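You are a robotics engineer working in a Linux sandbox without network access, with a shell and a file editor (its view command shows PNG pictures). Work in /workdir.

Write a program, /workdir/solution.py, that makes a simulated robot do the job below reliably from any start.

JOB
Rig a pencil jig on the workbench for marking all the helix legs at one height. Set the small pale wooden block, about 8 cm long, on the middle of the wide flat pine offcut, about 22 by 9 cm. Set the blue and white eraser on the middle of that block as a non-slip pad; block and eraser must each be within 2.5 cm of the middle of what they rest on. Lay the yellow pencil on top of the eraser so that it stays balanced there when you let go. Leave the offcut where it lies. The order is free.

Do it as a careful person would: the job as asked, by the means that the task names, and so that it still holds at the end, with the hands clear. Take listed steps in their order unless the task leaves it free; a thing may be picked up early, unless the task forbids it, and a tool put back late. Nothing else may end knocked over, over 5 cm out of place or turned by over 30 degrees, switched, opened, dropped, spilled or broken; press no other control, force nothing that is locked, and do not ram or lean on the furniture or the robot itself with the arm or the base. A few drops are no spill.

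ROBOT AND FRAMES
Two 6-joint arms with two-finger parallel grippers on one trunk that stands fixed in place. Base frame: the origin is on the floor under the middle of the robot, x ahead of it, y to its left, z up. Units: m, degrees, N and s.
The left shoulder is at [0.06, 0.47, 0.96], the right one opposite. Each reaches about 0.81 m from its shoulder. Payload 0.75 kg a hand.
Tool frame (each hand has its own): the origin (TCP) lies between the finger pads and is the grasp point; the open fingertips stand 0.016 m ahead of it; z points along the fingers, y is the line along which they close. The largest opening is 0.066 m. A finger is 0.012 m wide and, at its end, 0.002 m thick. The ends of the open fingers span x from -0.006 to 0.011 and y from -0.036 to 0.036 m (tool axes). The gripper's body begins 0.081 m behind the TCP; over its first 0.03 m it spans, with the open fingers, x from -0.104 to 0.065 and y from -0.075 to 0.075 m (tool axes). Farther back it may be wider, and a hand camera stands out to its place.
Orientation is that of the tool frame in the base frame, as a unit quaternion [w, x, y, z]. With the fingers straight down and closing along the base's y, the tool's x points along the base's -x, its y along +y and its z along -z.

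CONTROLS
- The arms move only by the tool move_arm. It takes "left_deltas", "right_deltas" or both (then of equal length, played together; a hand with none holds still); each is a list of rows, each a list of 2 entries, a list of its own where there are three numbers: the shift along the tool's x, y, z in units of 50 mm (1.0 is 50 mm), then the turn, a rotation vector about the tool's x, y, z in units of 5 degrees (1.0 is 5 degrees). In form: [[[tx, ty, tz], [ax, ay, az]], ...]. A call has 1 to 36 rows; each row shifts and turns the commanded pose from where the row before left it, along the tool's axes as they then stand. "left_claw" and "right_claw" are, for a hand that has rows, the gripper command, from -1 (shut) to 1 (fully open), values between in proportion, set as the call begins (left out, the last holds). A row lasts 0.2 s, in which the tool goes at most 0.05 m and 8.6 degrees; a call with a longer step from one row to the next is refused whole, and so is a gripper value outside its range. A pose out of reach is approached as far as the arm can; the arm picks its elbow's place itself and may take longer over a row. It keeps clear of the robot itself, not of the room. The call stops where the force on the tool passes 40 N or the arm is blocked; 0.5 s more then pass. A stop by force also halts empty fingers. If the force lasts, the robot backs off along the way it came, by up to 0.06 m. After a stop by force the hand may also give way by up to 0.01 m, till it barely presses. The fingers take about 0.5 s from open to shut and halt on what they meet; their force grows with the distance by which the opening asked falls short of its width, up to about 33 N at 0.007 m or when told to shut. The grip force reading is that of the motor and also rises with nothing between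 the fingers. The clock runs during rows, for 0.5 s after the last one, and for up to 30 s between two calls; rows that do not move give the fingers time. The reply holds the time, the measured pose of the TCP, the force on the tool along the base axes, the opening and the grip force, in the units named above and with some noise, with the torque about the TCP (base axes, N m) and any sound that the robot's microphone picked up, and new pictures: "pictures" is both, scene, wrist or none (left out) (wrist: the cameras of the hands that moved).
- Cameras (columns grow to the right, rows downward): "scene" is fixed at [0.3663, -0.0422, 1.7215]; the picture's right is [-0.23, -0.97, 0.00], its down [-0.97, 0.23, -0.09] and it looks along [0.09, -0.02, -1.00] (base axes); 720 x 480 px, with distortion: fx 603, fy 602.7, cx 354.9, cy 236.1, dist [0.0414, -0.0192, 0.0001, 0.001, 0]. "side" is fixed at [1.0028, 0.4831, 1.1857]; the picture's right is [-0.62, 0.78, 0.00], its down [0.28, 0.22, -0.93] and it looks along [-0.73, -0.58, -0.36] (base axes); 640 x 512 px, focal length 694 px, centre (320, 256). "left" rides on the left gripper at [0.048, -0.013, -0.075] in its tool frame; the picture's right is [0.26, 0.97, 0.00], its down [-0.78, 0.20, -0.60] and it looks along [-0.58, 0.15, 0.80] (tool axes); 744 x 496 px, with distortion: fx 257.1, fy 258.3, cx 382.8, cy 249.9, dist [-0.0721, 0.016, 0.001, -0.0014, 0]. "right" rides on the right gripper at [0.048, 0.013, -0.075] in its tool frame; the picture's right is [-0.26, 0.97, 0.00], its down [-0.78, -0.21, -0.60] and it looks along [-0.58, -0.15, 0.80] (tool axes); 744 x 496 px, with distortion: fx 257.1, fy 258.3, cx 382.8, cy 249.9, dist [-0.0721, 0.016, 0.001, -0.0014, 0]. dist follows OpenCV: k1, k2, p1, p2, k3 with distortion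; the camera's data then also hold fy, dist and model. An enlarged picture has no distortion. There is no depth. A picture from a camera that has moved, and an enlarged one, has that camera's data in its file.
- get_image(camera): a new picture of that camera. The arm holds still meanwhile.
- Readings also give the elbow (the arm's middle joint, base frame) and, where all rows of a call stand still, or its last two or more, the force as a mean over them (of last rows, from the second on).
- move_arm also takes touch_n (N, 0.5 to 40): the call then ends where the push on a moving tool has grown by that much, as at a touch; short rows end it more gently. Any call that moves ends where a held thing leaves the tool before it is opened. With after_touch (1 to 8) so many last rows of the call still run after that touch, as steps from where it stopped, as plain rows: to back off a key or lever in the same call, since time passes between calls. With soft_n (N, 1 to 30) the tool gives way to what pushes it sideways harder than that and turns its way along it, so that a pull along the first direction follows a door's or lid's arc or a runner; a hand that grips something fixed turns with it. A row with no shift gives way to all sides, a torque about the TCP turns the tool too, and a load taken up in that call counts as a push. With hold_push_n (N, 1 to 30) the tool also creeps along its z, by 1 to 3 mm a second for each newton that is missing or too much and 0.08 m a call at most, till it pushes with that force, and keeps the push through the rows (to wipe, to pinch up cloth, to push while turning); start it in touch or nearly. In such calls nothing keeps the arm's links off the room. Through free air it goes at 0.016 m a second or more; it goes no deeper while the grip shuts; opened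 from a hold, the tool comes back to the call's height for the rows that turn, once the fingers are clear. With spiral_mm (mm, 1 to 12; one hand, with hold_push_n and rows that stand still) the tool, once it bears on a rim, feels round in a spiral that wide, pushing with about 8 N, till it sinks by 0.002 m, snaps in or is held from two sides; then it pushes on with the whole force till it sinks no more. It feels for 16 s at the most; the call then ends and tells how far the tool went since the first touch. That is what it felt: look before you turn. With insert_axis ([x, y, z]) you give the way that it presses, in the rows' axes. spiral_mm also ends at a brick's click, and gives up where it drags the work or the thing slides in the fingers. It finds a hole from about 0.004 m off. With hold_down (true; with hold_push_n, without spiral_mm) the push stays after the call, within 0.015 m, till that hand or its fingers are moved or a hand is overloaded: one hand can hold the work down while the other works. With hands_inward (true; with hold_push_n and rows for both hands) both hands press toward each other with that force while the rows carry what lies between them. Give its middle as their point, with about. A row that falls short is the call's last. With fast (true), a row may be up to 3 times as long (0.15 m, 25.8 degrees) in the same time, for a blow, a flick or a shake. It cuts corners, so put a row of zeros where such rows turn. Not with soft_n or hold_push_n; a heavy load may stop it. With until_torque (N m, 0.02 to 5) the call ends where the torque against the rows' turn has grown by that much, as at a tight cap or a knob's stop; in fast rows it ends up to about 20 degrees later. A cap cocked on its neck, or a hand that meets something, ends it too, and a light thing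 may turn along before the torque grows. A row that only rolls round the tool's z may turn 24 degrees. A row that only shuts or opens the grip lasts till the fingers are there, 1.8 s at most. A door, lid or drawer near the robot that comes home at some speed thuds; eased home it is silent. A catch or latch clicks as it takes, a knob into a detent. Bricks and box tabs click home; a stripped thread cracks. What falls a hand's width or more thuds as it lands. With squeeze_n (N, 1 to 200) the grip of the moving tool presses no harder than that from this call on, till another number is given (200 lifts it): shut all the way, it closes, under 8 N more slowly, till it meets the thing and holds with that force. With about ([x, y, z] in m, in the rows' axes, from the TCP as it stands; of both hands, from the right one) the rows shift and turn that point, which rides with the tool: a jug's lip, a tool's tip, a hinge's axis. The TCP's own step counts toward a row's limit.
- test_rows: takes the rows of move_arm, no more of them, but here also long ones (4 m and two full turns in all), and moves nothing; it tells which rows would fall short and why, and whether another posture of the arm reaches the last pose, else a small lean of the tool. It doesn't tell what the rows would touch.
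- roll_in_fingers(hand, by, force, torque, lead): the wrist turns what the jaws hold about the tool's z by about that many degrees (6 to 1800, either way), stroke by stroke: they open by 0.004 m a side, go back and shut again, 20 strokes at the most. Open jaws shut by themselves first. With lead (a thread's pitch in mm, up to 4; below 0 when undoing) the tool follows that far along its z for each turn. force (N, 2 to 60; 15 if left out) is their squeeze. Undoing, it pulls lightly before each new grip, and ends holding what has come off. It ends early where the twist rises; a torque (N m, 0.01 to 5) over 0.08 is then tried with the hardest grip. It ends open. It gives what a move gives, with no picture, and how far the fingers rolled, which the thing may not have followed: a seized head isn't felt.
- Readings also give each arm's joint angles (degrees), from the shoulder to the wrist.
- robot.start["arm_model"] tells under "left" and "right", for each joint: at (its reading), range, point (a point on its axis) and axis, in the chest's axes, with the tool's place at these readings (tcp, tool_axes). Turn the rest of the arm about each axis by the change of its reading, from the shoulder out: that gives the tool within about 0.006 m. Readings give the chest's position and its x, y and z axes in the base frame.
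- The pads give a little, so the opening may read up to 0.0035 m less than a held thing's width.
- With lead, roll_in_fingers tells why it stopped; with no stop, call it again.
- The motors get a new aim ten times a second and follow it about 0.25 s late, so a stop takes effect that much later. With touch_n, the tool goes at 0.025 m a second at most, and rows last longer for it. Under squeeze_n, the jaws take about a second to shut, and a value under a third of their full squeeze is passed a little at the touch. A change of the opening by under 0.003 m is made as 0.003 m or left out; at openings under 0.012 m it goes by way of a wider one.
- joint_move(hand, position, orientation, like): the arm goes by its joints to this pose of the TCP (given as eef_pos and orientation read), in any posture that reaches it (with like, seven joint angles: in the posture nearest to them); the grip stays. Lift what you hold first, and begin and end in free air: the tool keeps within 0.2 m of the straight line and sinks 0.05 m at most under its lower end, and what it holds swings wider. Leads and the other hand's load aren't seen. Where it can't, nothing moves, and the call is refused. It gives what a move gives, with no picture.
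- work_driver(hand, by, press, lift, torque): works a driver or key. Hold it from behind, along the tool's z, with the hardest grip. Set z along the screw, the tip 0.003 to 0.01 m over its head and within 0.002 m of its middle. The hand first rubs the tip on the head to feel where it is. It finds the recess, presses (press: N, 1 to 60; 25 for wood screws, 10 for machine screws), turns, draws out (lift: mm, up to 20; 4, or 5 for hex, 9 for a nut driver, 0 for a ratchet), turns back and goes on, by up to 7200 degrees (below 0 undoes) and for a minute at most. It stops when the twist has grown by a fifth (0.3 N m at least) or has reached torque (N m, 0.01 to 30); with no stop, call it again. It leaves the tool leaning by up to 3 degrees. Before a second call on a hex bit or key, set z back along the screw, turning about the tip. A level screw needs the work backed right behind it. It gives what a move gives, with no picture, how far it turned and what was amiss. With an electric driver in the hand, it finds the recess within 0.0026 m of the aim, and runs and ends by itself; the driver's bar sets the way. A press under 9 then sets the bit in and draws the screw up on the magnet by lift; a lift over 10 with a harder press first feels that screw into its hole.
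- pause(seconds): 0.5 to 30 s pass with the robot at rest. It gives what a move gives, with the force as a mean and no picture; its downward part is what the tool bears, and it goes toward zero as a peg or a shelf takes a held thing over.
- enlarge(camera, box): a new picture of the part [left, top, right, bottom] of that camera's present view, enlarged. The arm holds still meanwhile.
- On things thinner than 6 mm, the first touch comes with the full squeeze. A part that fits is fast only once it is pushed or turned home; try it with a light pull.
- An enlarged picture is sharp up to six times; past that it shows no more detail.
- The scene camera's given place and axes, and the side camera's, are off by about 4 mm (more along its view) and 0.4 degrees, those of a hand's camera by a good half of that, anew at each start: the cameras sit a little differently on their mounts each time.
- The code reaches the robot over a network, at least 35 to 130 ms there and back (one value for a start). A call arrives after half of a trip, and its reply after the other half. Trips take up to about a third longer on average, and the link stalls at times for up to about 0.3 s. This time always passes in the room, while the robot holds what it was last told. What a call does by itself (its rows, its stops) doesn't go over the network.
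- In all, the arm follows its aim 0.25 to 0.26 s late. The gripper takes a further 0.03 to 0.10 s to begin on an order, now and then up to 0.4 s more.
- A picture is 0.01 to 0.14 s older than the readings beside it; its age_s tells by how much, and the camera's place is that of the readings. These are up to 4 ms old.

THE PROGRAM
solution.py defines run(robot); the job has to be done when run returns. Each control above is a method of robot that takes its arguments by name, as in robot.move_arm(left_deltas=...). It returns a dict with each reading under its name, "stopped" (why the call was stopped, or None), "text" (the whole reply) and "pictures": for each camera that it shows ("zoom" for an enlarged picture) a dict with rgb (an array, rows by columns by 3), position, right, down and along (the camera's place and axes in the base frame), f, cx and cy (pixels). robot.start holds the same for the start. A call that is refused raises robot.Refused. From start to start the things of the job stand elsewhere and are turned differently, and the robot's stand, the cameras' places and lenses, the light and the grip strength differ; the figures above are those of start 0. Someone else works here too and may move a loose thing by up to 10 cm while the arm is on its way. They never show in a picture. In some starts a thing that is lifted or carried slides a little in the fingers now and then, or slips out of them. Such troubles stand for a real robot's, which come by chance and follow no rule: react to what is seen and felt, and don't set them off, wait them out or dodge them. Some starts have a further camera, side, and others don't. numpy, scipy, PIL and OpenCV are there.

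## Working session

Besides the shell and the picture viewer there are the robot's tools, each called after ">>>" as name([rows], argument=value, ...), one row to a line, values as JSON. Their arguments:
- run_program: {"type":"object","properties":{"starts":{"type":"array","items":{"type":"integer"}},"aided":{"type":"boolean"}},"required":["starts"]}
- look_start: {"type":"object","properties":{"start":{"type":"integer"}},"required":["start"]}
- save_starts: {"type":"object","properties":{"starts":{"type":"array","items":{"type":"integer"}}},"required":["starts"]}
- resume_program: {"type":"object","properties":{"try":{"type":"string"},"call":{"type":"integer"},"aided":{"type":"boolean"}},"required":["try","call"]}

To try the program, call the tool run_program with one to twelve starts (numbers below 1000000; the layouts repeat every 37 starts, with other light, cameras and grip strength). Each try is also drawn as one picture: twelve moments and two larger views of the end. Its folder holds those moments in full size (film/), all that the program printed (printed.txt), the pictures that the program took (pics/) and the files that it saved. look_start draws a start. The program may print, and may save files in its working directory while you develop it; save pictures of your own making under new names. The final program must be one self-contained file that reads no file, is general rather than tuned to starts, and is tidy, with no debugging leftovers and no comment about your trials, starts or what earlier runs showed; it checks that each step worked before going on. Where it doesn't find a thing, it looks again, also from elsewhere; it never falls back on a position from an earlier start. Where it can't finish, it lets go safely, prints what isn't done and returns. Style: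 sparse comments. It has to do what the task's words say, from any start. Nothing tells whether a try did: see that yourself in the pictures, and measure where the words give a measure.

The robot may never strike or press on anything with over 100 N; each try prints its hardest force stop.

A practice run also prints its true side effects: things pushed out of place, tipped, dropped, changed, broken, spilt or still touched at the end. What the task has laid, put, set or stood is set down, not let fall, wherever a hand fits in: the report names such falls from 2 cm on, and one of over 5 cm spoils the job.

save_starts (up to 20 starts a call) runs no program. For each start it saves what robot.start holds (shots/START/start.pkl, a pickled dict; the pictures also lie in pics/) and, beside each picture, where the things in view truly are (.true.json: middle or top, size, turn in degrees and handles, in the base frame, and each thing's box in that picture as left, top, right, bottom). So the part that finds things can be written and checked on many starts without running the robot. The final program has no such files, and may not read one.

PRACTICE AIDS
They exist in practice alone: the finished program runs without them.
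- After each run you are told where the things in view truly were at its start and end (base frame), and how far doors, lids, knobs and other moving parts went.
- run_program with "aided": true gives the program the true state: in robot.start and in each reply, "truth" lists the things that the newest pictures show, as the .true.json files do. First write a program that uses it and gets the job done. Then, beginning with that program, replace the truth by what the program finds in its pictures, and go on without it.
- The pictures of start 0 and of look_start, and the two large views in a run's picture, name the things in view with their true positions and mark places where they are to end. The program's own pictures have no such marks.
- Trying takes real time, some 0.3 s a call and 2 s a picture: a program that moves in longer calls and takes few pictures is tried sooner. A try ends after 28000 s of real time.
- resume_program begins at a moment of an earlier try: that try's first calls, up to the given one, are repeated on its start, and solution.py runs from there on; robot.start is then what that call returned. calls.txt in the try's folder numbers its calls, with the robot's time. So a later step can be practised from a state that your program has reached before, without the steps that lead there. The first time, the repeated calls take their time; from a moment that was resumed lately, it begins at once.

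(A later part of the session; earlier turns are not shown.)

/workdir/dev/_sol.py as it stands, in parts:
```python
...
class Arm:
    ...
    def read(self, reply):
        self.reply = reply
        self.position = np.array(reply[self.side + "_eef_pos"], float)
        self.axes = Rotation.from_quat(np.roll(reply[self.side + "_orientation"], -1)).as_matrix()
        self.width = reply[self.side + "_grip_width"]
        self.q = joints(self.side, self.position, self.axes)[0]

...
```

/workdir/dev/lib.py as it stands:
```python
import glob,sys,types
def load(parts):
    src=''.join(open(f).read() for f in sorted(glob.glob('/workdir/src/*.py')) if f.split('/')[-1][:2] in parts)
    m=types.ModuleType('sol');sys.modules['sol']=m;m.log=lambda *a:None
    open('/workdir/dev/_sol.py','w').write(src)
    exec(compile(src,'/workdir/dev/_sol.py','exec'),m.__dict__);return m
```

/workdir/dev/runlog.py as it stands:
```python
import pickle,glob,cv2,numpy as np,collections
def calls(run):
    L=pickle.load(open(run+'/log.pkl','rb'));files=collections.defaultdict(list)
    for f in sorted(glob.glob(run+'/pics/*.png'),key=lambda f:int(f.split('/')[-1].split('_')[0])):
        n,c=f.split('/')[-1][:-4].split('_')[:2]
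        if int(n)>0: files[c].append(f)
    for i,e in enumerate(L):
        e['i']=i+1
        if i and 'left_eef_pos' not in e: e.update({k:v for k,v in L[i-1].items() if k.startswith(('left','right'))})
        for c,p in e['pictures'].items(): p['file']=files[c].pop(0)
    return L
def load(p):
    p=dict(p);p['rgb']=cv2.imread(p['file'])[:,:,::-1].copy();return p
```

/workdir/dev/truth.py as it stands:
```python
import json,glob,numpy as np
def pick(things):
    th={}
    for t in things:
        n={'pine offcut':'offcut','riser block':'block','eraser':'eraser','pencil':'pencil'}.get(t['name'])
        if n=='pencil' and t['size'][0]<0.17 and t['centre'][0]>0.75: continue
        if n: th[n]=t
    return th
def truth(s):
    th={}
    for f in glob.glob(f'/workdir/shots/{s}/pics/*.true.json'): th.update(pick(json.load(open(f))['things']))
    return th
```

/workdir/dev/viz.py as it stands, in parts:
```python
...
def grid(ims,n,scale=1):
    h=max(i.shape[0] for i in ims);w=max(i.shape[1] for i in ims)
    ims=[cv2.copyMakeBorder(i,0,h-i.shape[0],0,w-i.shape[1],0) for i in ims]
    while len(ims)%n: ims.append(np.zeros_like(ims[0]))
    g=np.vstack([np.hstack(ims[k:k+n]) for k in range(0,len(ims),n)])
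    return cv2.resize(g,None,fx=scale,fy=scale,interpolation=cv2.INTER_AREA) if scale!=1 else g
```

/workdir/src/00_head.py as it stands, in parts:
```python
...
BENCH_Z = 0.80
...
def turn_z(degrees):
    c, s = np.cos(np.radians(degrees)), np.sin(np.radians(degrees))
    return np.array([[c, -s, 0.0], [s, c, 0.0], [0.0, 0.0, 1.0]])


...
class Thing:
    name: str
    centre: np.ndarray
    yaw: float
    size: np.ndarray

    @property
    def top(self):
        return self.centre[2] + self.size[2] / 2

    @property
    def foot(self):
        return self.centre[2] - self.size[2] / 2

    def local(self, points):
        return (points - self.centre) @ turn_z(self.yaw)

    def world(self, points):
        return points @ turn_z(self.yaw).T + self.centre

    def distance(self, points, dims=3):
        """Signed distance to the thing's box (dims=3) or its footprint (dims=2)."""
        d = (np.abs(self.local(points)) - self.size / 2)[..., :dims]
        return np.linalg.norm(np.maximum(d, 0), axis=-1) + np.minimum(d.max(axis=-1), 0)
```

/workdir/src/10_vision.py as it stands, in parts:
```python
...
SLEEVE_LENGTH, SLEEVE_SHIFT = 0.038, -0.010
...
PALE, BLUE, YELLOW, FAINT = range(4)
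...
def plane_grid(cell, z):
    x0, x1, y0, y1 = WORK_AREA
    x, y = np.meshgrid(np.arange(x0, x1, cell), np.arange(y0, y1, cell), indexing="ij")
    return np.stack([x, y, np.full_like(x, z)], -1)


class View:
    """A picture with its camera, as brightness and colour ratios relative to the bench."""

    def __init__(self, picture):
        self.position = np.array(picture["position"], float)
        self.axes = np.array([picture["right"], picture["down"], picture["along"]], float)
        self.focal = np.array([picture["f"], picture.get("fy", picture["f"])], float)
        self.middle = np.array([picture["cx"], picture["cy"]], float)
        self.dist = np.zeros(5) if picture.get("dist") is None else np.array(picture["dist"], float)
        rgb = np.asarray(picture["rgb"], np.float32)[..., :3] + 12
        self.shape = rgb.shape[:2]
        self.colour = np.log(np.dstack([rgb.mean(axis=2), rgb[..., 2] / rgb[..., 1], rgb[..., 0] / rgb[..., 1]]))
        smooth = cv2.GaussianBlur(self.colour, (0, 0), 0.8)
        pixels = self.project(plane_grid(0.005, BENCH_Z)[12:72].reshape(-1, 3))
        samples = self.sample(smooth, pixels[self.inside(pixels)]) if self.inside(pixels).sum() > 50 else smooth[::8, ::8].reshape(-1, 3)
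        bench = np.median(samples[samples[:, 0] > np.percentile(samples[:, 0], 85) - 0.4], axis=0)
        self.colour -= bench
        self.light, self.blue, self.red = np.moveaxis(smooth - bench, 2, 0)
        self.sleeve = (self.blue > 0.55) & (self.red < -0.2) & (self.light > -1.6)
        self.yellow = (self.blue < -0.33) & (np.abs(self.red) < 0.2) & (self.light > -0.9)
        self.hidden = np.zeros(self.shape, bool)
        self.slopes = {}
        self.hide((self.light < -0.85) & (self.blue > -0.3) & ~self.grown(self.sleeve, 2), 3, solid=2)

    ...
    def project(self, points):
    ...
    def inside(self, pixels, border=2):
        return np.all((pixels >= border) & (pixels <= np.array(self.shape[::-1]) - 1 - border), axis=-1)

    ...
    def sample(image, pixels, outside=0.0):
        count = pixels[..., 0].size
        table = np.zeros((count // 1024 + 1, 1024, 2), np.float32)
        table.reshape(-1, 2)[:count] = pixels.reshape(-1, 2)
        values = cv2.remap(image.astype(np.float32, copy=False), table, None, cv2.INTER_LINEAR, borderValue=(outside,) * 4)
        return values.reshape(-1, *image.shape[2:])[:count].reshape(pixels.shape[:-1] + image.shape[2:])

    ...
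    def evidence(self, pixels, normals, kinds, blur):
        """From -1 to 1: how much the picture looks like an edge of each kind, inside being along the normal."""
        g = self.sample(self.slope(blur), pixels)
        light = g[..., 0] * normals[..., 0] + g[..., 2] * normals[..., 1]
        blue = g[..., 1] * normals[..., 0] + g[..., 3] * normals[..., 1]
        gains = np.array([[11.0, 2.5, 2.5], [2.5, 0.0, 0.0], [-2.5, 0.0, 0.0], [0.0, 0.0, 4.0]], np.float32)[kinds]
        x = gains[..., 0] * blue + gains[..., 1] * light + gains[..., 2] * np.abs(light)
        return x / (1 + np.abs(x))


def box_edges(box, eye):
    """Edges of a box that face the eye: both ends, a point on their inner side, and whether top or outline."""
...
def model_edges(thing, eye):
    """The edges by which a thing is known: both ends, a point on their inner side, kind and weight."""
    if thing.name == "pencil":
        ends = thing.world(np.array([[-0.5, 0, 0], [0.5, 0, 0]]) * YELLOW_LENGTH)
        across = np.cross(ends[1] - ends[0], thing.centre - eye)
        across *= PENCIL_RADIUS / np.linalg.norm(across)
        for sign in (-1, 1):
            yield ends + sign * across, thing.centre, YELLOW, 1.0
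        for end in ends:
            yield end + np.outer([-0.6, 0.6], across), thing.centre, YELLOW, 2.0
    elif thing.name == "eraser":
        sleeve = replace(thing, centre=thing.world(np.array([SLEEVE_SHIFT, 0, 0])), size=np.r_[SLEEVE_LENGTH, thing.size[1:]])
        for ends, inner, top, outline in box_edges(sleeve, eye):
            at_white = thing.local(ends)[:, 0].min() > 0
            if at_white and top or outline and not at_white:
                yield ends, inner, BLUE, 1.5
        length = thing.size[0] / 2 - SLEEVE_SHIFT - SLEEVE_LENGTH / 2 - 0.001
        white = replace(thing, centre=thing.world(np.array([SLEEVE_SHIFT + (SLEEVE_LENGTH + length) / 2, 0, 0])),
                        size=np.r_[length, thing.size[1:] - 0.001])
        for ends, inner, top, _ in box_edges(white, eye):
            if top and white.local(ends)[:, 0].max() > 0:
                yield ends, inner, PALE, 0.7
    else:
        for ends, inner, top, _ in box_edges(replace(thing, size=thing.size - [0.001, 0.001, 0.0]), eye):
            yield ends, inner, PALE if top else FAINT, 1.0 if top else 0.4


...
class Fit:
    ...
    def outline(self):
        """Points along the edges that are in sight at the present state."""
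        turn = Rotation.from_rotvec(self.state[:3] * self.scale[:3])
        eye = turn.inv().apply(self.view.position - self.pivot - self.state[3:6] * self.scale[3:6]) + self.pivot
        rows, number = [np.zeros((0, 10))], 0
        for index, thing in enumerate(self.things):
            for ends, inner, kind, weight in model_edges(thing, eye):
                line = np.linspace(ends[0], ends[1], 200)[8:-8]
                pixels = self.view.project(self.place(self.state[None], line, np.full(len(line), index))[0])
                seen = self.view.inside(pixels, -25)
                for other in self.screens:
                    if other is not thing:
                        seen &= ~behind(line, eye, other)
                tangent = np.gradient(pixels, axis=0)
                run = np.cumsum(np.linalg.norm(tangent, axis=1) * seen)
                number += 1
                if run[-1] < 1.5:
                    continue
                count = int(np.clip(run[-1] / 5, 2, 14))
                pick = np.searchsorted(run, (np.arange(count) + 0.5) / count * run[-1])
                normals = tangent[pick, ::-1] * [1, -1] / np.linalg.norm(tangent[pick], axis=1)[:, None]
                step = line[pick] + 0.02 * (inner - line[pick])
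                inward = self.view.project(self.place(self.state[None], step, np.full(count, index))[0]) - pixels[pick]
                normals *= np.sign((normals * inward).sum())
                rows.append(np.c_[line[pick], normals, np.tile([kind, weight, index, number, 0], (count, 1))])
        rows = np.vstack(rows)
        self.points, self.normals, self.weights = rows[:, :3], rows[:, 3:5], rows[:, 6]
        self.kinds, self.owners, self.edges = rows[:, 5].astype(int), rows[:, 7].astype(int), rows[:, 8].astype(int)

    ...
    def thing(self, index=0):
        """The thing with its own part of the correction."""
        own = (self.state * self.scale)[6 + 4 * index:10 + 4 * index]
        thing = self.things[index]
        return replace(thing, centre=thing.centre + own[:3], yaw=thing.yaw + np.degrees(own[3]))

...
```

```bash
cd /workdir/dev; python handtest.py 005_start0 005_start2 2>&1 | cat -n; python -c "
import pickle,cv2
from viz import grid
ims=pickle.load(open('ims.pkl','rb'));print(len(ims))
for k in range(0,len(ims),9): cv2.imwrite(f'h{k//9}.png',grid(ims[k:k+9],3,0.85))
"
```

```text
     1	t0 7 high      r rot(tool) [  0.8  -3.2  -3.5] t [ -5.0  -1.1  -1.7] blo 0.63 off 0.67 era 0.66 0.6s
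     2	t0 9 hover     r rot(tool) [  0.4   0.1  -2.8] t [  2.7  -1.7  -1.4] blo 0.67 off 0.63 era 0.68 0.6s
     3	t0 11 near      r rot(tool) [  2.5  -1.3  -0.6] t [  9.0  -2.3  -1.3] blo 0.60 off 0.67 era 0.65 0.5s
     4	t0 18 at        r rot(tool) [  0.5  -0.1  -2.5] t [  4.2  -1.5  -1.0] blo 0.73 off 0.83 era 0.65 0.6s
     5	t0 21 lifted    r rot(tool) [  0.6  -1.7  -3.1] t [  0.4  -1.5  -1.3] off 0.63 era 0.64 0.4s
     6	t0 24 over      r rot(tool) [  0.5  -0.7  -1.8] t [  1.2  -1.6  -2.7] off 0.57 era 0.00 pen 0.65 0.3s
     7	t0 26 overnear  r rot(tool) [  0.7  -0.6  -1.7] t [  1.1  -1.2  -2.2] off 0.65 era 0.00 pen 0.64 0.2s
     8	t0 35 released  r rot(tool) [  0.3   0.2  -2.1] t [  3.1  -1.1  -1.3] blo 0.70 off 0.51 era 0.00 pen 0.63 0.5s
     9	t0 37 left      r rot(tool) [  0.1  -0.1  -2.2] t [  3.7  -1.8  -1.6] blo 0.44 off 0.66 era 0.00 pen 0.65 0.4s
    10	t0 44 high      r rot(tool) [  0.9  -0.9  -2.9] t [ -0.2  -1.3  -1.9] blo 0.00 off 0.70 era 0.59 0.4s
    11	t0 46 hover     r rot(tool) [ -1.1   6.2  -2.4] t [ 16.8  -3.2  -1.2] blo 0.00 off 0.62 era 0.45 0.4s
    12	t0 48 near      r rot(tool) [  0.9   0.1  -2.4] t [  0.4  -1.4  -0.4] blo 0.00 off 0.00 era 0.58 0.4s
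    13	t0 58 at        r rot(tool) [  0.8   0.2  -1.9] t [ -0.1  -1.0  -0.3] blo 0.00 off 0.00 era 0.57 0.4s
    14	t0 61 lifted    r rot(tool) [  1.3   0.2  -2.1] t [ -0.4  -0.8  -1.9] blo 0.00 off 0.67 0.3s
    15	t0 64 over      r rot(tool) [  0.1  -0.2  -2.3] t [  3.2  -2.2  -1.6] blo 0.53 off 0.69 pen 0.64 0.5s
    16	t0 66 overnear  r rot(tool) [  0.3  -0.4  -2.2] t [  3.2  -1.7  -1.5] blo 0.57 off 0.67 pen 0.65 0.5s
    17	t0 72 released  r rot(tool) [  0.3  -0.4  -2.2] t [  3.0  -1.7  -1.4] blo 0.43 off 0.66 era 0.54 pen 0.65 0.7s
    18	t0 74 left      r rot(tool) [  0.8  -0.6  -2.4] t [  0.0  -1.5  -1.5] blo 0.37 off 0.70 era 0.55 pen 0.63 0.6s
    19	t0 80 high      l rot(tool) [  4.6  -1.6  -5.4] t [ -1.4   1.8   7.1] blo 0.00 off 0.47 era 0.00 pen 0.43 0.4s
    20	t0 82 hover     l rot(tool) [  0.6   2.0  -2.4] t [  2.7  -4.3  -1.3] blo 0.00 off 0.00 era 0.00 pen 0.57 0.3s
    21	t0 84 near      l rot(tool) [ -0.6   3.7  -1.7] t [  0.6  -3.8  -4.1] blo 0.00 off 0.00 era 0.00 pen 0.59 0.3s
    22	t0 97 at        l rot(tool) [ -0.8   2.3  -1.6] t [  0.6  -2.3  -6.0] blo 0.00 off 0.00 era 0.00 pen 0.56 0.3s
    23	t0 100 lifted    l rot(tool) [  0.0   0.0   0.0] t [  0.0   0.0   0.0] blo 0.00 off 0.00 era 0.00 0.1s
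    24	t0 108 high      l rot(tool) [  2.8  -2.1  -4.4] t [-12.7  -8.6   2.0] blo 0.63 off 0.70 era 0.54 pen 0.57 0.6s
    25	t0 110 hover     l rot(tool) [ -1.6  -0.5  -1.6] t [-12.1 -13.1   4.8] blo 0.65 off 0.54 era 0.00 pen 0.65 0.7s
    26	t0 112 near      l rot(tool) [  3.5  -0.2  -2.5] t [ -3.3  -6.5   3.6] blo 0.00 off 0.66 era 0.00 pen 0.45 0.6s
    27	t0 120 at        l rot(tool) [  4.0  -0.1  -1.4] t [ -4.7  -5.1   4.6] blo 0.00 off 0.60 era 0.00 pen 0.32 0.6s
    28	t2 7 high      r rot(tool) [  1.2  -0.2   0.2] t [  2.6  -2.8  -2.5] blo 0.69 off 0.72 era 0.49 0.5s
    29	t2 9 hover     r rot(tool) [  1.2  -0.1   0.1] t [  2.5  -2.4  -2.6] blo 0.65 off 0.74 era 0.42 0.5s
    30	t2 11 near      r rot(tool) [  1.0  -0.7  -0.2] t [  2.9  -2.5  -3.7] blo 0.46 off 0.75 era 0.62 0.6s
    31	t2 18 at        r rot(tool) [  0.8  -1.2  -0.1] t [  4.0  -1.9  -4.2] blo 0.43 off 0.72 era 0.73 0.5s
    32	t2 21 lifted    r rot(tool) [  0.9   0.3  -0.3] t [  3.3  -4.0  -2.2] off 0.73 era 0.43 0.4s
    33	t2 24 over      r rot(tool) [ -1.8   2.5   0.1] t [  0.6  -1.9  -3.2] off 0.00 era 0.00 0.4s
    34	t2 26 overnear  r rot(tool) [ -3.1  -3.3   4.1] t [  0.2   0.1   3.3] off 0.00 era 0.00 0.4s
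    35	t2 31 released  r rot(tool) [ -1.4   1.5   0.3] t [ -0.6   0.2  -6.0] blo 0.66 off 0.73 era 0.00 0.7s
    36	t2 33 left      r rot(tool) [ -1.0   2.1   0.7] t [ -0.5  -0.1  -5.6] blo 0.71 off 0.76 era 0.00 0.7s
    37	t2 40 high      l rot(tool) [  1.0  -1.7   2.1] t [ -6.5   2.8   5.1] blo 0.73 off 0.77 era 0.51 0.6s
    38	t2 42 hover     l rot(tool) [  1.3  -1.9   2.1] t [ -6.3   2.9   4.1] blo 0.62 off 0.74 era 0.49 0.6s
    39	t2 44 near      l rot(tool) [  0.8  -2.2   2.5] t [ -6.4   2.5   3.5] blo 0.53 off 0.69 era 0.47 0.5s
    40	t2 51 at        l rot(tool) [  1.8  -1.6  -0.7] t [ -2.6  -3.4   4.7] blo 0.54 off 0.00 era 0.54 0.5s
    41	t2 54 lifted    l rot(tool) [ -0.1  -0.8   1.9] t [ -1.2   0.2  -1.4] off 0.73 era 0.00 0.3s
    42	t2 57 over      l rot(tool) [  2.5  -0.7   1.4] t [ -3.8   2.7   1.2] off 0.65 pen 0.00 0.3s
    43	t2 59 overnear  l rot(tool) [  2.4  -1.6   1.4] t [ -4.1   2.7   0.5] off 0.62 pen 0.00 0.3s
    44	t2 72 released  l rot(tool) [  2.0  -1.4   1.8] t [ -9.2  -1.7   1.6] blo 0.66 off 0.64 pen 0.00 0.6s
    45	t2 74 left      l rot(tool) [  1.8  -1.6   1.7] t [ -8.4  -0.6   2.1] blo 0.46 off 0.66 pen 0.00 0.6s
    46	t2 81 high      r rot(tool) [  1.3   0.6  -0.4] t [  0.5  -1.8  -0.6] era 0.52 0.3s
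    47	t2 83 hover     r rot(tool) [  0.0   5.3  -0.0] t [ 10.7  -2.5  -4.3] era 0.52 0.3s
    48	t2 85 near      r rot(tool) [  0.0   0.0   0.0] t [  0.0   0.0   0.0] era 0.00 0.3s
    49	t2 95 at        r rot(tool) [  0.0   0.0   0.0] t [  0.0   0.0   0.0] era 0.00 0.3s
    50	t2 104 high      r rot(tool) [  1.1  -0.1  -0.3] t [  6.7  -1.9   0.3] era 0.49 0.3s
    51	t2 106 hover     r rot(tool) [  0.4   3.0   0.4] t [ 11.5  -2.6  -2.2] era 0.47 0.4s
    52	t2 108 near      r rot(tool) [  0.6  -1.0  -0.0] t [ -0.7  -0.8  -2.9] era 0.49 0.3s
    53	t2 115 at        r rot(tool) [  1.0  -1.5  -0.1] t [ -0.2  -0.8  -3.5] era 0.54 0.4s
    54	t2 121 over      r rot(tool) [ -2.0   1.5   0.2] t [  0.3  -2.2  -4.9] blo 0.00 off 0.72 0.6s
    55	t2 123 overnear  r rot(tool) [ -2.2   1.8   0.3] t [ -0.7  -1.6  -3.7] blo 0.00 off 0.72 0.5s
    56	t2 134 released  r rot(tool) [ -3.2  -0.1  -0.4] t [ -1.2   1.4  -7.8] blo -0.06 off 0.79 era 0.48 0.7s
    57	t2 136 left      r rot(tool) [ -1.9   1.6   0.4] t [  0.3  -1.8  -4.5] blo 0.00 off 0.72 era 0.50 0.8s
    58	t2 143 high      l rot(tool) [ -0.2  -1.0   2.0] t [ -5.4   1.3   6.1] blo 0.00 off 0.70 era 0.61 0.5s
    59	t2 145 hover     l rot(tool) [  0.0  -0.6   1.8] t [ -5.4   1.9   5.3] blo 0.00 off 0.74 era 0.59 0.5s
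    60	t2 147 near      l rot(tool) [  0.2  -1.7   2.1] t [ -5.0   2.6   4.0] blo 0.00 off 0.62 era 0.54 0.5s
    61	t2 153 at        l rot(tool) [ -0.1  -1.8   2.3] t [ -5.4   3.0   4.1] blo 0.00 off 0.63 era 0.54 0.6s
    62	t2 156 lifted    l rot(tool) [  0.4   0.0   1.6] t [  0.1  -0.1   0.1] blo 0.00 off 0.00 0.3s
    63	t2 159 over      l rot(tool) [  1.2  -1.3   1.9] t [ -7.7  -0.3   2.8] blo 0.54 off 0.66 pen 0.00 0.6s
    64	t2 161 overnear  l rot(tool) [  1.3  -1.5   1.8] t [ -8.2  -0.2   2.6] blo 0.38 off 0.65 pen 0.00 0.6s
    65	t2 168 released  l rot(tool) [  1.0  -1.4   1.7] t [ -8.2  -1.0   2.7] blo 0.34 off 0.66 era 0.54 pen 0.00 0.8s
    66	t2 170 left      l rot(tool) [  1.1  -0.5   2.2] t [ -6.2  -1.7   3.6] blo 0.53 off 0.66 era 0.53 pen 0.00 0.7s
    67	t2 176 high      l rot(tool) [  2.4  -0.5   2.4] t [ -5.4  -2.1  -0.7] blo 0.37 off 0.66 era 0.00 pen 0.59 0.9s
    68	t2 178 hover     l rot(tool) [  1.8  -0.8   2.3] t [ -5.5  -3.1   0.6] blo 0.00 off 0.71 era 0.00 pen 0.57 0.5s
    69	t2 180 near      l rot(tool) [  0.2   0.9   2.0] t [  1.9  -1.6   2.8] blo 0.00 off 0.00 era 0.00 pen 0.58 0.5s
    70	t2 190 at        l rot(tool) [  0.5   0.5   2.0] t [  1.1  -1.7   3.2] blo 0.00 off 0.00 era 0.00 pen 0.54 0.5s
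    71	t2 193 lifted    l rot(tool) [  2.5   0.1   2.5] t [ -4.2  -0.3   0.1] blo 0.00 off 0.67 era 0.00 0.5s
    72	t2 196 over      l rot(tool) [  0.9  -1.2   2.0] t [ -6.0  -1.1   3.7] blo 0.60 off 0.68 era 0.54 0.7s
    73	t2 199 overnear  l rot(tool) [  0.9  -1.6   1.9] t [ -6.1  -0.7   3.0] blo 0.50 off 0.67 era 0.50 0.8s
    74	t2 209 released  l rot(tool) [  1.0  -2.0   2.0] t [ -7.5  -0.4   3.5] blo 0.35 off 0.68 era 0.55 pen 0.54 0.8s
    75	t2 211 left      l rot(tool) [  1.1  -1.7   2.2] t [ -6.8  -0.3   4.3] blo 0.48 off 0.69 era 0.58 pen 0.61 0.8s
75
```

View /workdir/start0/pics/000_scene.png

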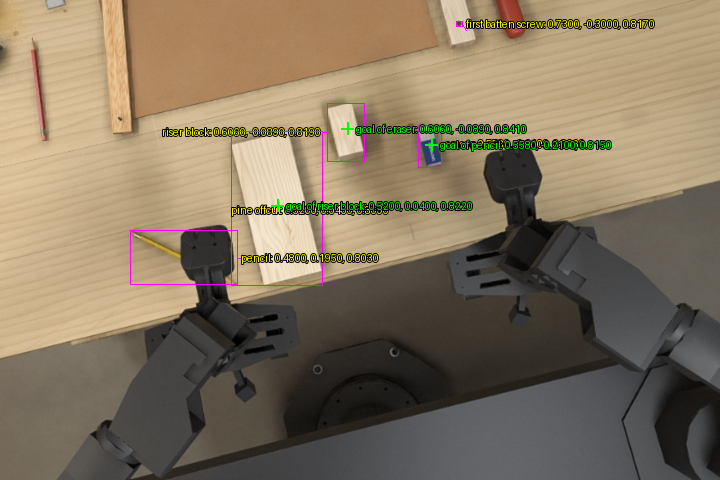

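View /workdir/dev/h1.png

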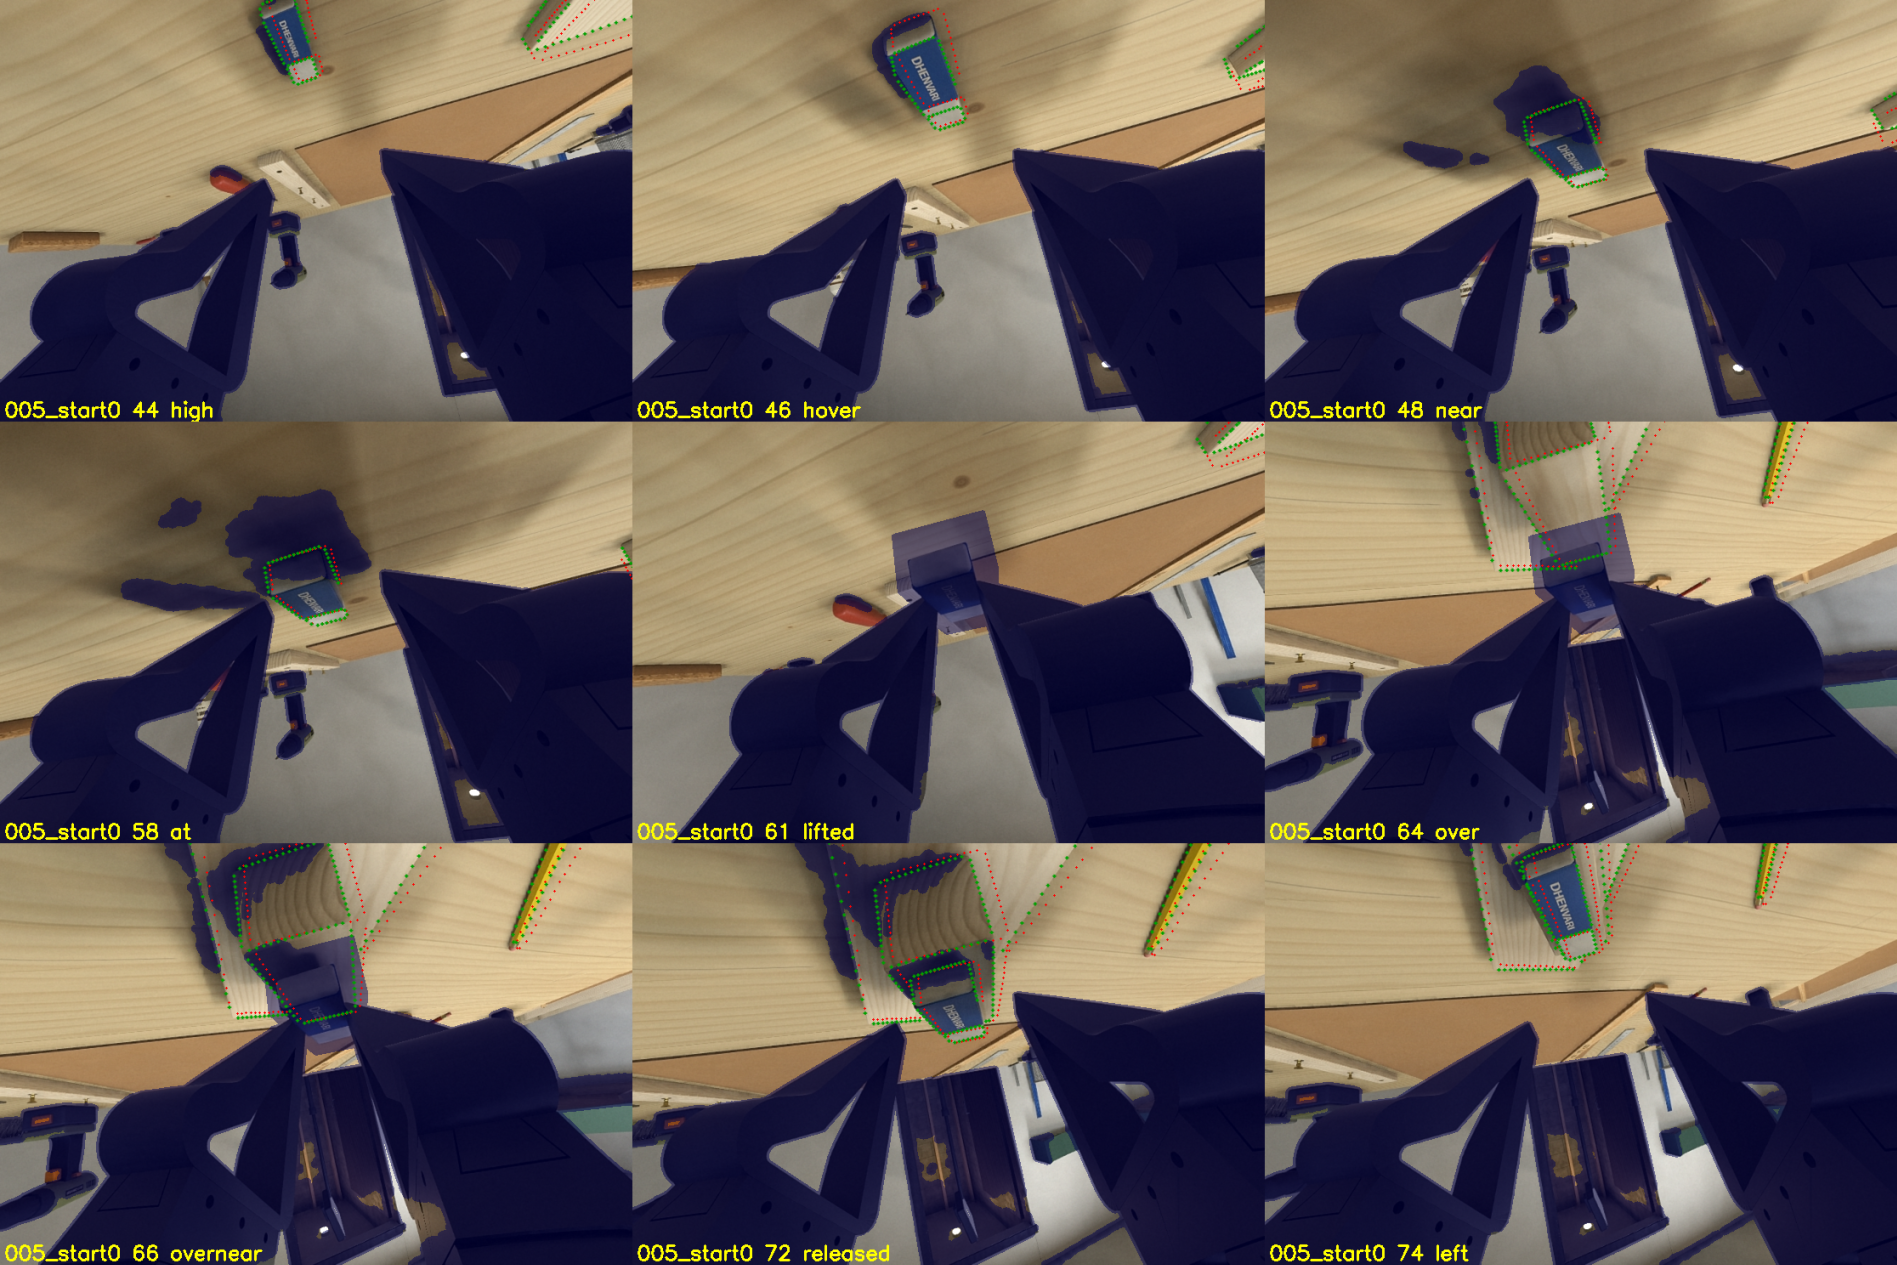

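View /workdir/dev/h5.png

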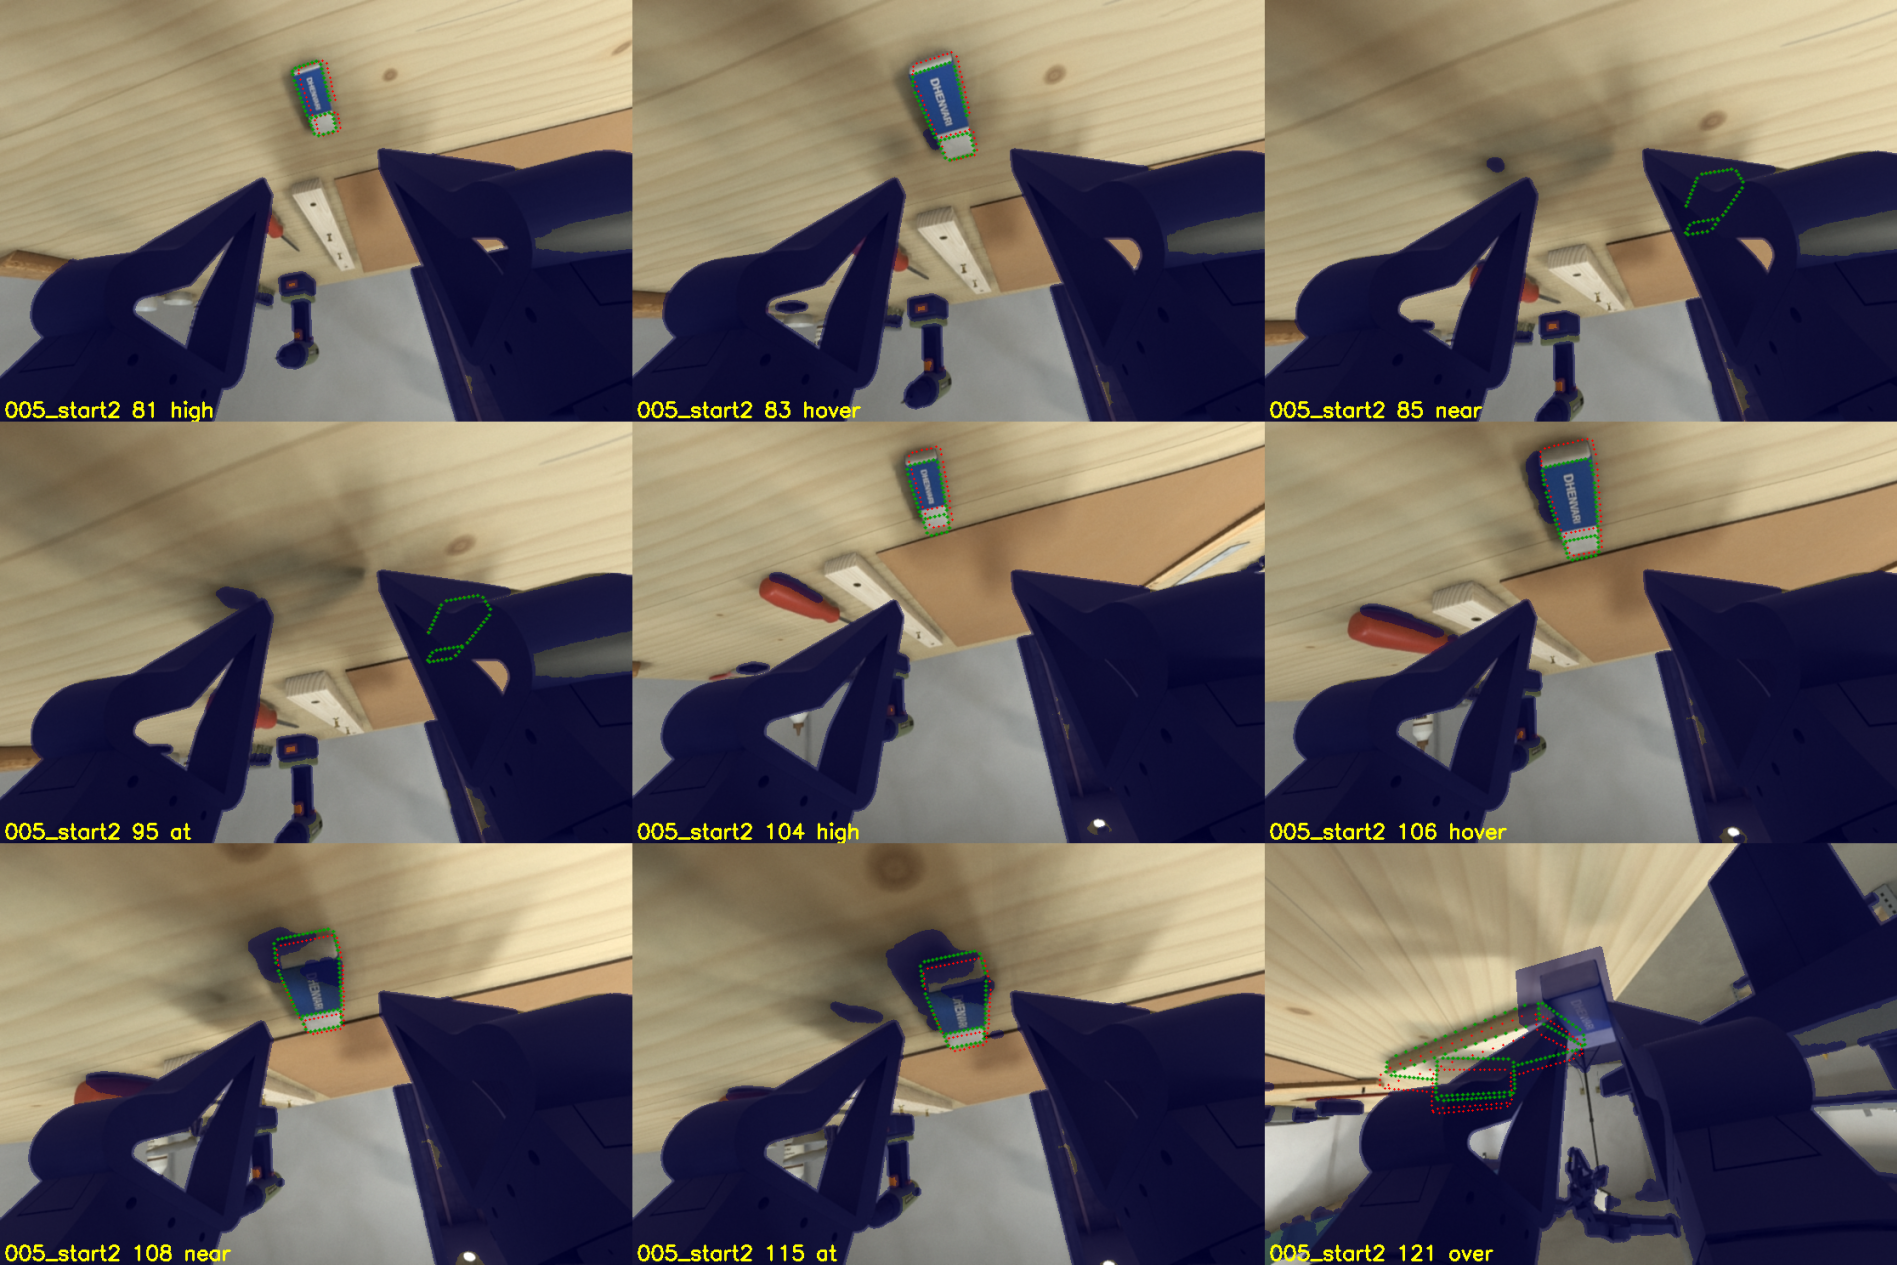

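```bash
cd /workdir; python - <<'E'
import re
p='src/10_vision.py';s=open(p).read()
old=s[s.index("        for ends, inner, top, outline in box_edges(sleeve, eye):"):s.index("        length = thing.size[0] / 2 - SLEEVE_SHIFT")]
new='''        for ends, inner, top, outline in box_edges(sleeve, eye):
            lengthwise = np.ptp(thing.local(ends)[:, 0]) > SLEEVE_LENGTH / 2
            if outline if lengthwise else top:
                yield ends, inner, BLUE, 1.5
'''
s=s.replace(old,new)
old=s[s.index("        pixels = self.project(plane_grid(0.005"):s.index("        bench = np.median(")]
new='''        pixels = self.project(plane_grid(0.005, BENCH_Z)[12:72].reshape(-1, 3))
        pixels = pixels[self.inside(pixels)]
        samples = self.sample(smooth, pixels) if len(pixels) > 50 else smooth[::8, ::8].reshape(-1, 3)
'''
s=s.replace(old,new)
s=s.replace('''        gains = np.array([[11.0, 2.5, 2.5], [2.5, 0.0, 0.0], [-2.5, 0.0, 0.0], [0.0, 0.0, 4.0]], np.float32)[kinds]
        x = gains[..., 0] * blue + gains[..., 1] * light + gains[..., 2] * np.abs(light)
        return x / (1 + np.abs(x))
''','''        return edge_likeness(light, blue, kinds)
''')
s=s.replace('''        """From -1 to 1: how much the picture looks like an edge of each kind, inside being along the normal."""
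''','')
s=s.replace('''class View:
''','''def edge_likeness(light, blue, kinds):
    """From -1 to 1: how well steps in brightness and blueness, going inward, suit an edge of each kind."""
    gains = np.array([[11.0, 2.5, 2.5], [2.5, 0.0, 0.0], [-2.5, 0.0, 0.0], [0.0, 0.0, 4.0]], np.float32)[kinds]
    x = gains[..., 0] * blue + gains[..., 1] * light + gains[..., 2] * np.abs(light)
    return x / (1 + np.abs(x))


class View:
''')
s=s.replace("np.zeros((0, 10))], 0","np.zeros((0, 9))], 0").replace("[kind, weight, index, number, 0]","[kind, weight, index, number]")
open(p,'w').write(s)
p='src/00_head.py';s=open(p).read()
s=s.replace('''    size: np.ndarray

''','''    size: np.ndarray
    pitch: float = 0.0
    rests_on: str = "bench"

    @property
    def axes(self):
        c, s = np.cos(np.radians(self.pitch)), np.sin(np.radians(self.pitch))
        return turn_z(self.yaw) @ np.array([[c, 0.0, -s], [0.0, 1.0, 0.0], [s, 0.0, c]])

''',1)
s=s.replace("(points - self.centre) @ turn_z(self.yaw)","(points - self.centre) @ self.axes").replace("points @ turn_z(self.yaw).T + self.centre","points @ self.axes.T + self.centre")
open(p,'w').write(s)
E
cd dev; python handtest.py 005_start0 005_start2 2>&1 | awk 'NR>=10 && NR<=27 || NR>=46 && NR<=53'; python -c "
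import pickle,cv2
from viz import grid
ims=pickle.load(open('ims.pkl','rb'));print(len(ims))
for k in range(0,len(ims),9): cv2.imwrite(f'h{k//9}.png',grid(ims[k:k+9],3,0.85))
"
```

```text
t0 44 high      r rot(tool) [  0.6  -0.3  -2.8] t [  2.1  -2.0  -2.0] blo 0.00 off 0.70 era 0.61 0.4s
t0 46 hover     r rot(tool) [  0.5  -0.2  -2.8] t [  2.3  -1.9  -1.4] blo 0.00 off 0.66 era 0.59 0.5s
t0 48 near      r rot(tool) [  0.8   0.4  -2.4] t [  1.1  -1.4  -0.5] blo 0.00 off 0.00 era 0.58 0.4s
t0 58 at        r rot(tool) [  1.0   0.3  -2.3] t [  0.5  -1.0  -0.4] blo 0.00 off 0.00 era 0.56 0.4s
t0 61 lifted    r rot(tool) [  1.3   0.2  -2.1] t [ -0.4  -0.8  -1.9] blo 0.00 off 0.67 0.3s
t0 64 over      r rot(tool) [  0.1  -0.2  -2.3] t [  3.2  -2.2  -1.6] blo 0.53 off 0.69 pen 0.64 0.4s
t0 66 overnear  r rot(tool) [  0.3  -0.4  -2.2] t [  3.2  -1.7  -1.5] blo 0.57 off 0.67 pen 0.65 0.6s
t0 72 released  r rot(tool) [  0.3  -0.3  -2.2] t [  3.1  -1.6  -1.4] blo 0.44 off 0.66 era 0.55 pen 0.65 0.7s
t0 74 left      r rot(tool) [  0.7  -0.2  -2.5] t [  1.3  -1.0  -1.5] blo 0.38 off 0.70 era 0.56 pen 0.63 0.7s
t0 80 high      l rot(tool) [  4.6  -1.6  -5.4] t [ -1.4   1.8   7.1] blo 0.00 off 0.47 era 0.00 pen 0.43 0.4s
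t0 82 hover     l rot(tool) [  0.6   2.0  -2.4] t [  2.7  -4.3  -1.3] blo 0.00 off 0.00 era 0.00 pen 0.57 0.3s
t0 84 near      l rot(tool) [ -0.6   3.7  -1.7] t [  0.6  -3.8  -4.1] blo 0.00 off 0.00 era 0.00 pen 0.59 0.2s
t0 97 at        l rot(tool) [ -0.8   2.3  -1.6] t [  0.6  -2.3  -6.0] blo 0.00 off 0.00 era 0.00 pen 0.56 0.3s
t0 100 lifted    l rot(tool) [  0.0   0.0   0.0] t [  0.0   0.0   0.0] blo 0.00 off 0.00 era 0.00 0.1s
t0 108 high      l rot(tool) [  2.8  -2.1  -4.4] t [-13.3  -8.7   2.3] blo 0.63 off 0.70 era 0.59 pen 0.57 0.7s
t0 110 hover     l rot(tool) [ -1.6  -0.5  -1.6] t [-12.1 -13.1   4.8] blo 0.65 off 0.54 era 0.00 pen 0.65 0.6s
t0 112 near      l rot(tool) [  3.5  -0.2  -2.5] t [ -3.3  -6.5   3.6] blo 0.00 off 0.66 era 0.00 pen 0.45 0.6s
t0 120 at        l rot(tool) [  4.0  -0.1  -1.4] t [ -4.7  -5.1   4.6] blo 0.00 off 0.60 era 0.00 pen 0.32 0.5s
t2 81 high      r rot(tool) [  1.2   1.3  -0.3] t [  1.4  -2.0   0.0] era 0.61 0.3s
t2 83 hover     r rot(tool) [  0.8   1.5  -0.3] t [  1.1  -1.4  -2.0] era 0.59 0.3s
t2 85 near      r rot(tool) [  0.0   0.0   0.0] t [  0.0   0.0   0.0] era 0.00 0.3s
t2 95 at        r rot(tool) [  0.0   0.0   0.0] t [  0.0   0.0   0.0] era 0.00 0.3s
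t2 104 high      r rot(tool) [  1.1   1.0  -0.0] t [  1.5  -1.4   0.9] era 0.61 0.3s
t2 106 hover     r rot(tool) [  0.7   0.8   0.1] t [  1.4  -1.4  -1.8] era 0.60 0.4s
t2 108 near      r rot(tool) [  0.4  -0.1  -0.3] t [  1.8  -1.0  -3.4] era 0.59 0.3s
t2 115 at        r rot(tool) [  1.0  -0.3  -0.5] t [  1.7  -1.0  -3.5] era 0.59 0.3s
75
```

View /workdir/dev/h2.png

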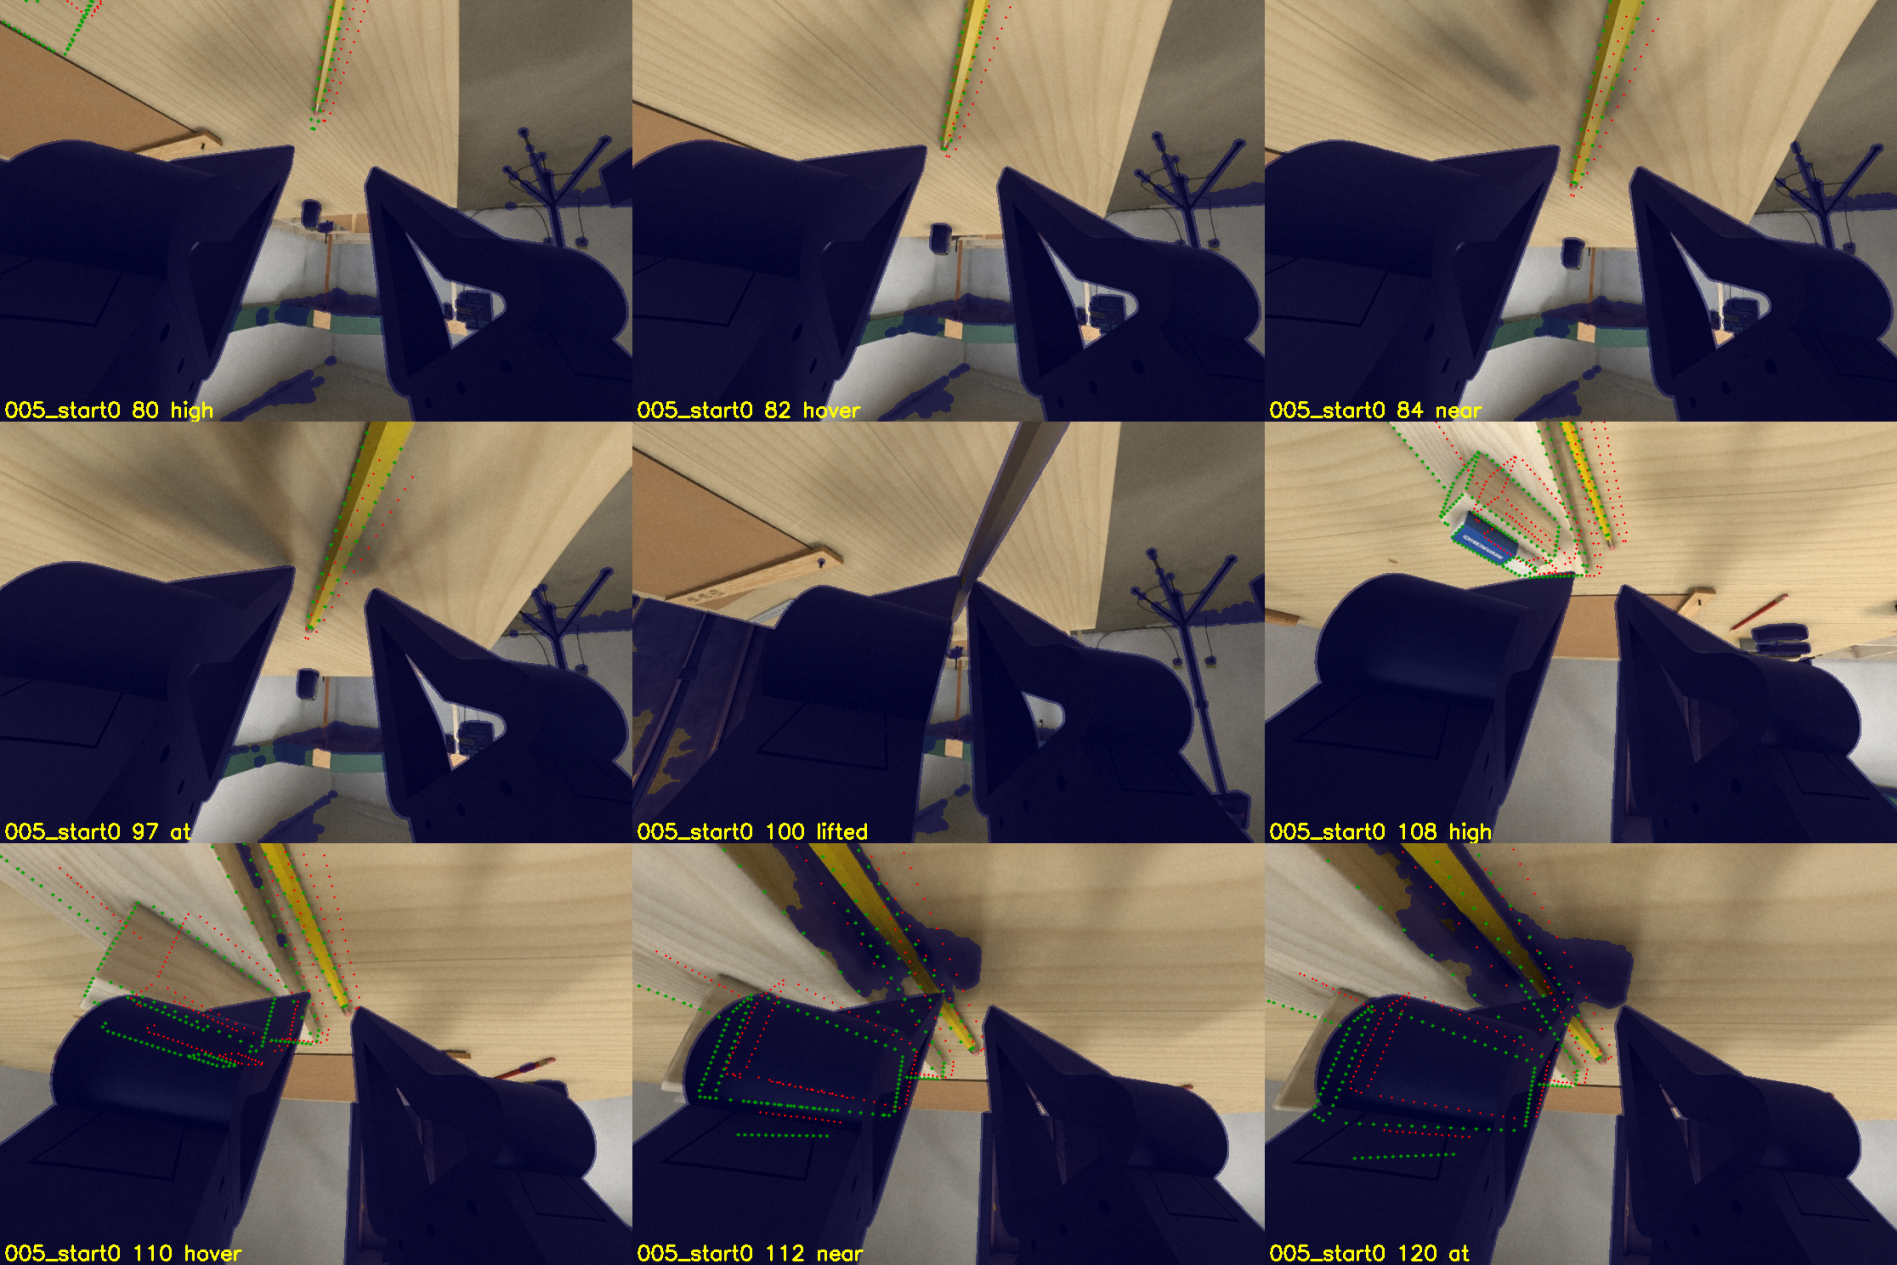

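```bash
cd /workdir/dev; python -c "
import pickle,cv2,numpy as np
ims=pickle.load(open('ims.pkl','rb'))
a=cv2.resize(ims[18][:200,:480],None,fx=2.5,fy=2.5,interpolation=cv2.INTER_CUBIC)
b=cv2.resize(ims[66][:200,130:610],None,fx=2.5,fy=2.5,interpolation=cv2.INTER_CUBIC)
cv2.imwrite('o.png',np.vstack([a,b]))
"
```

```text
(no output)
```

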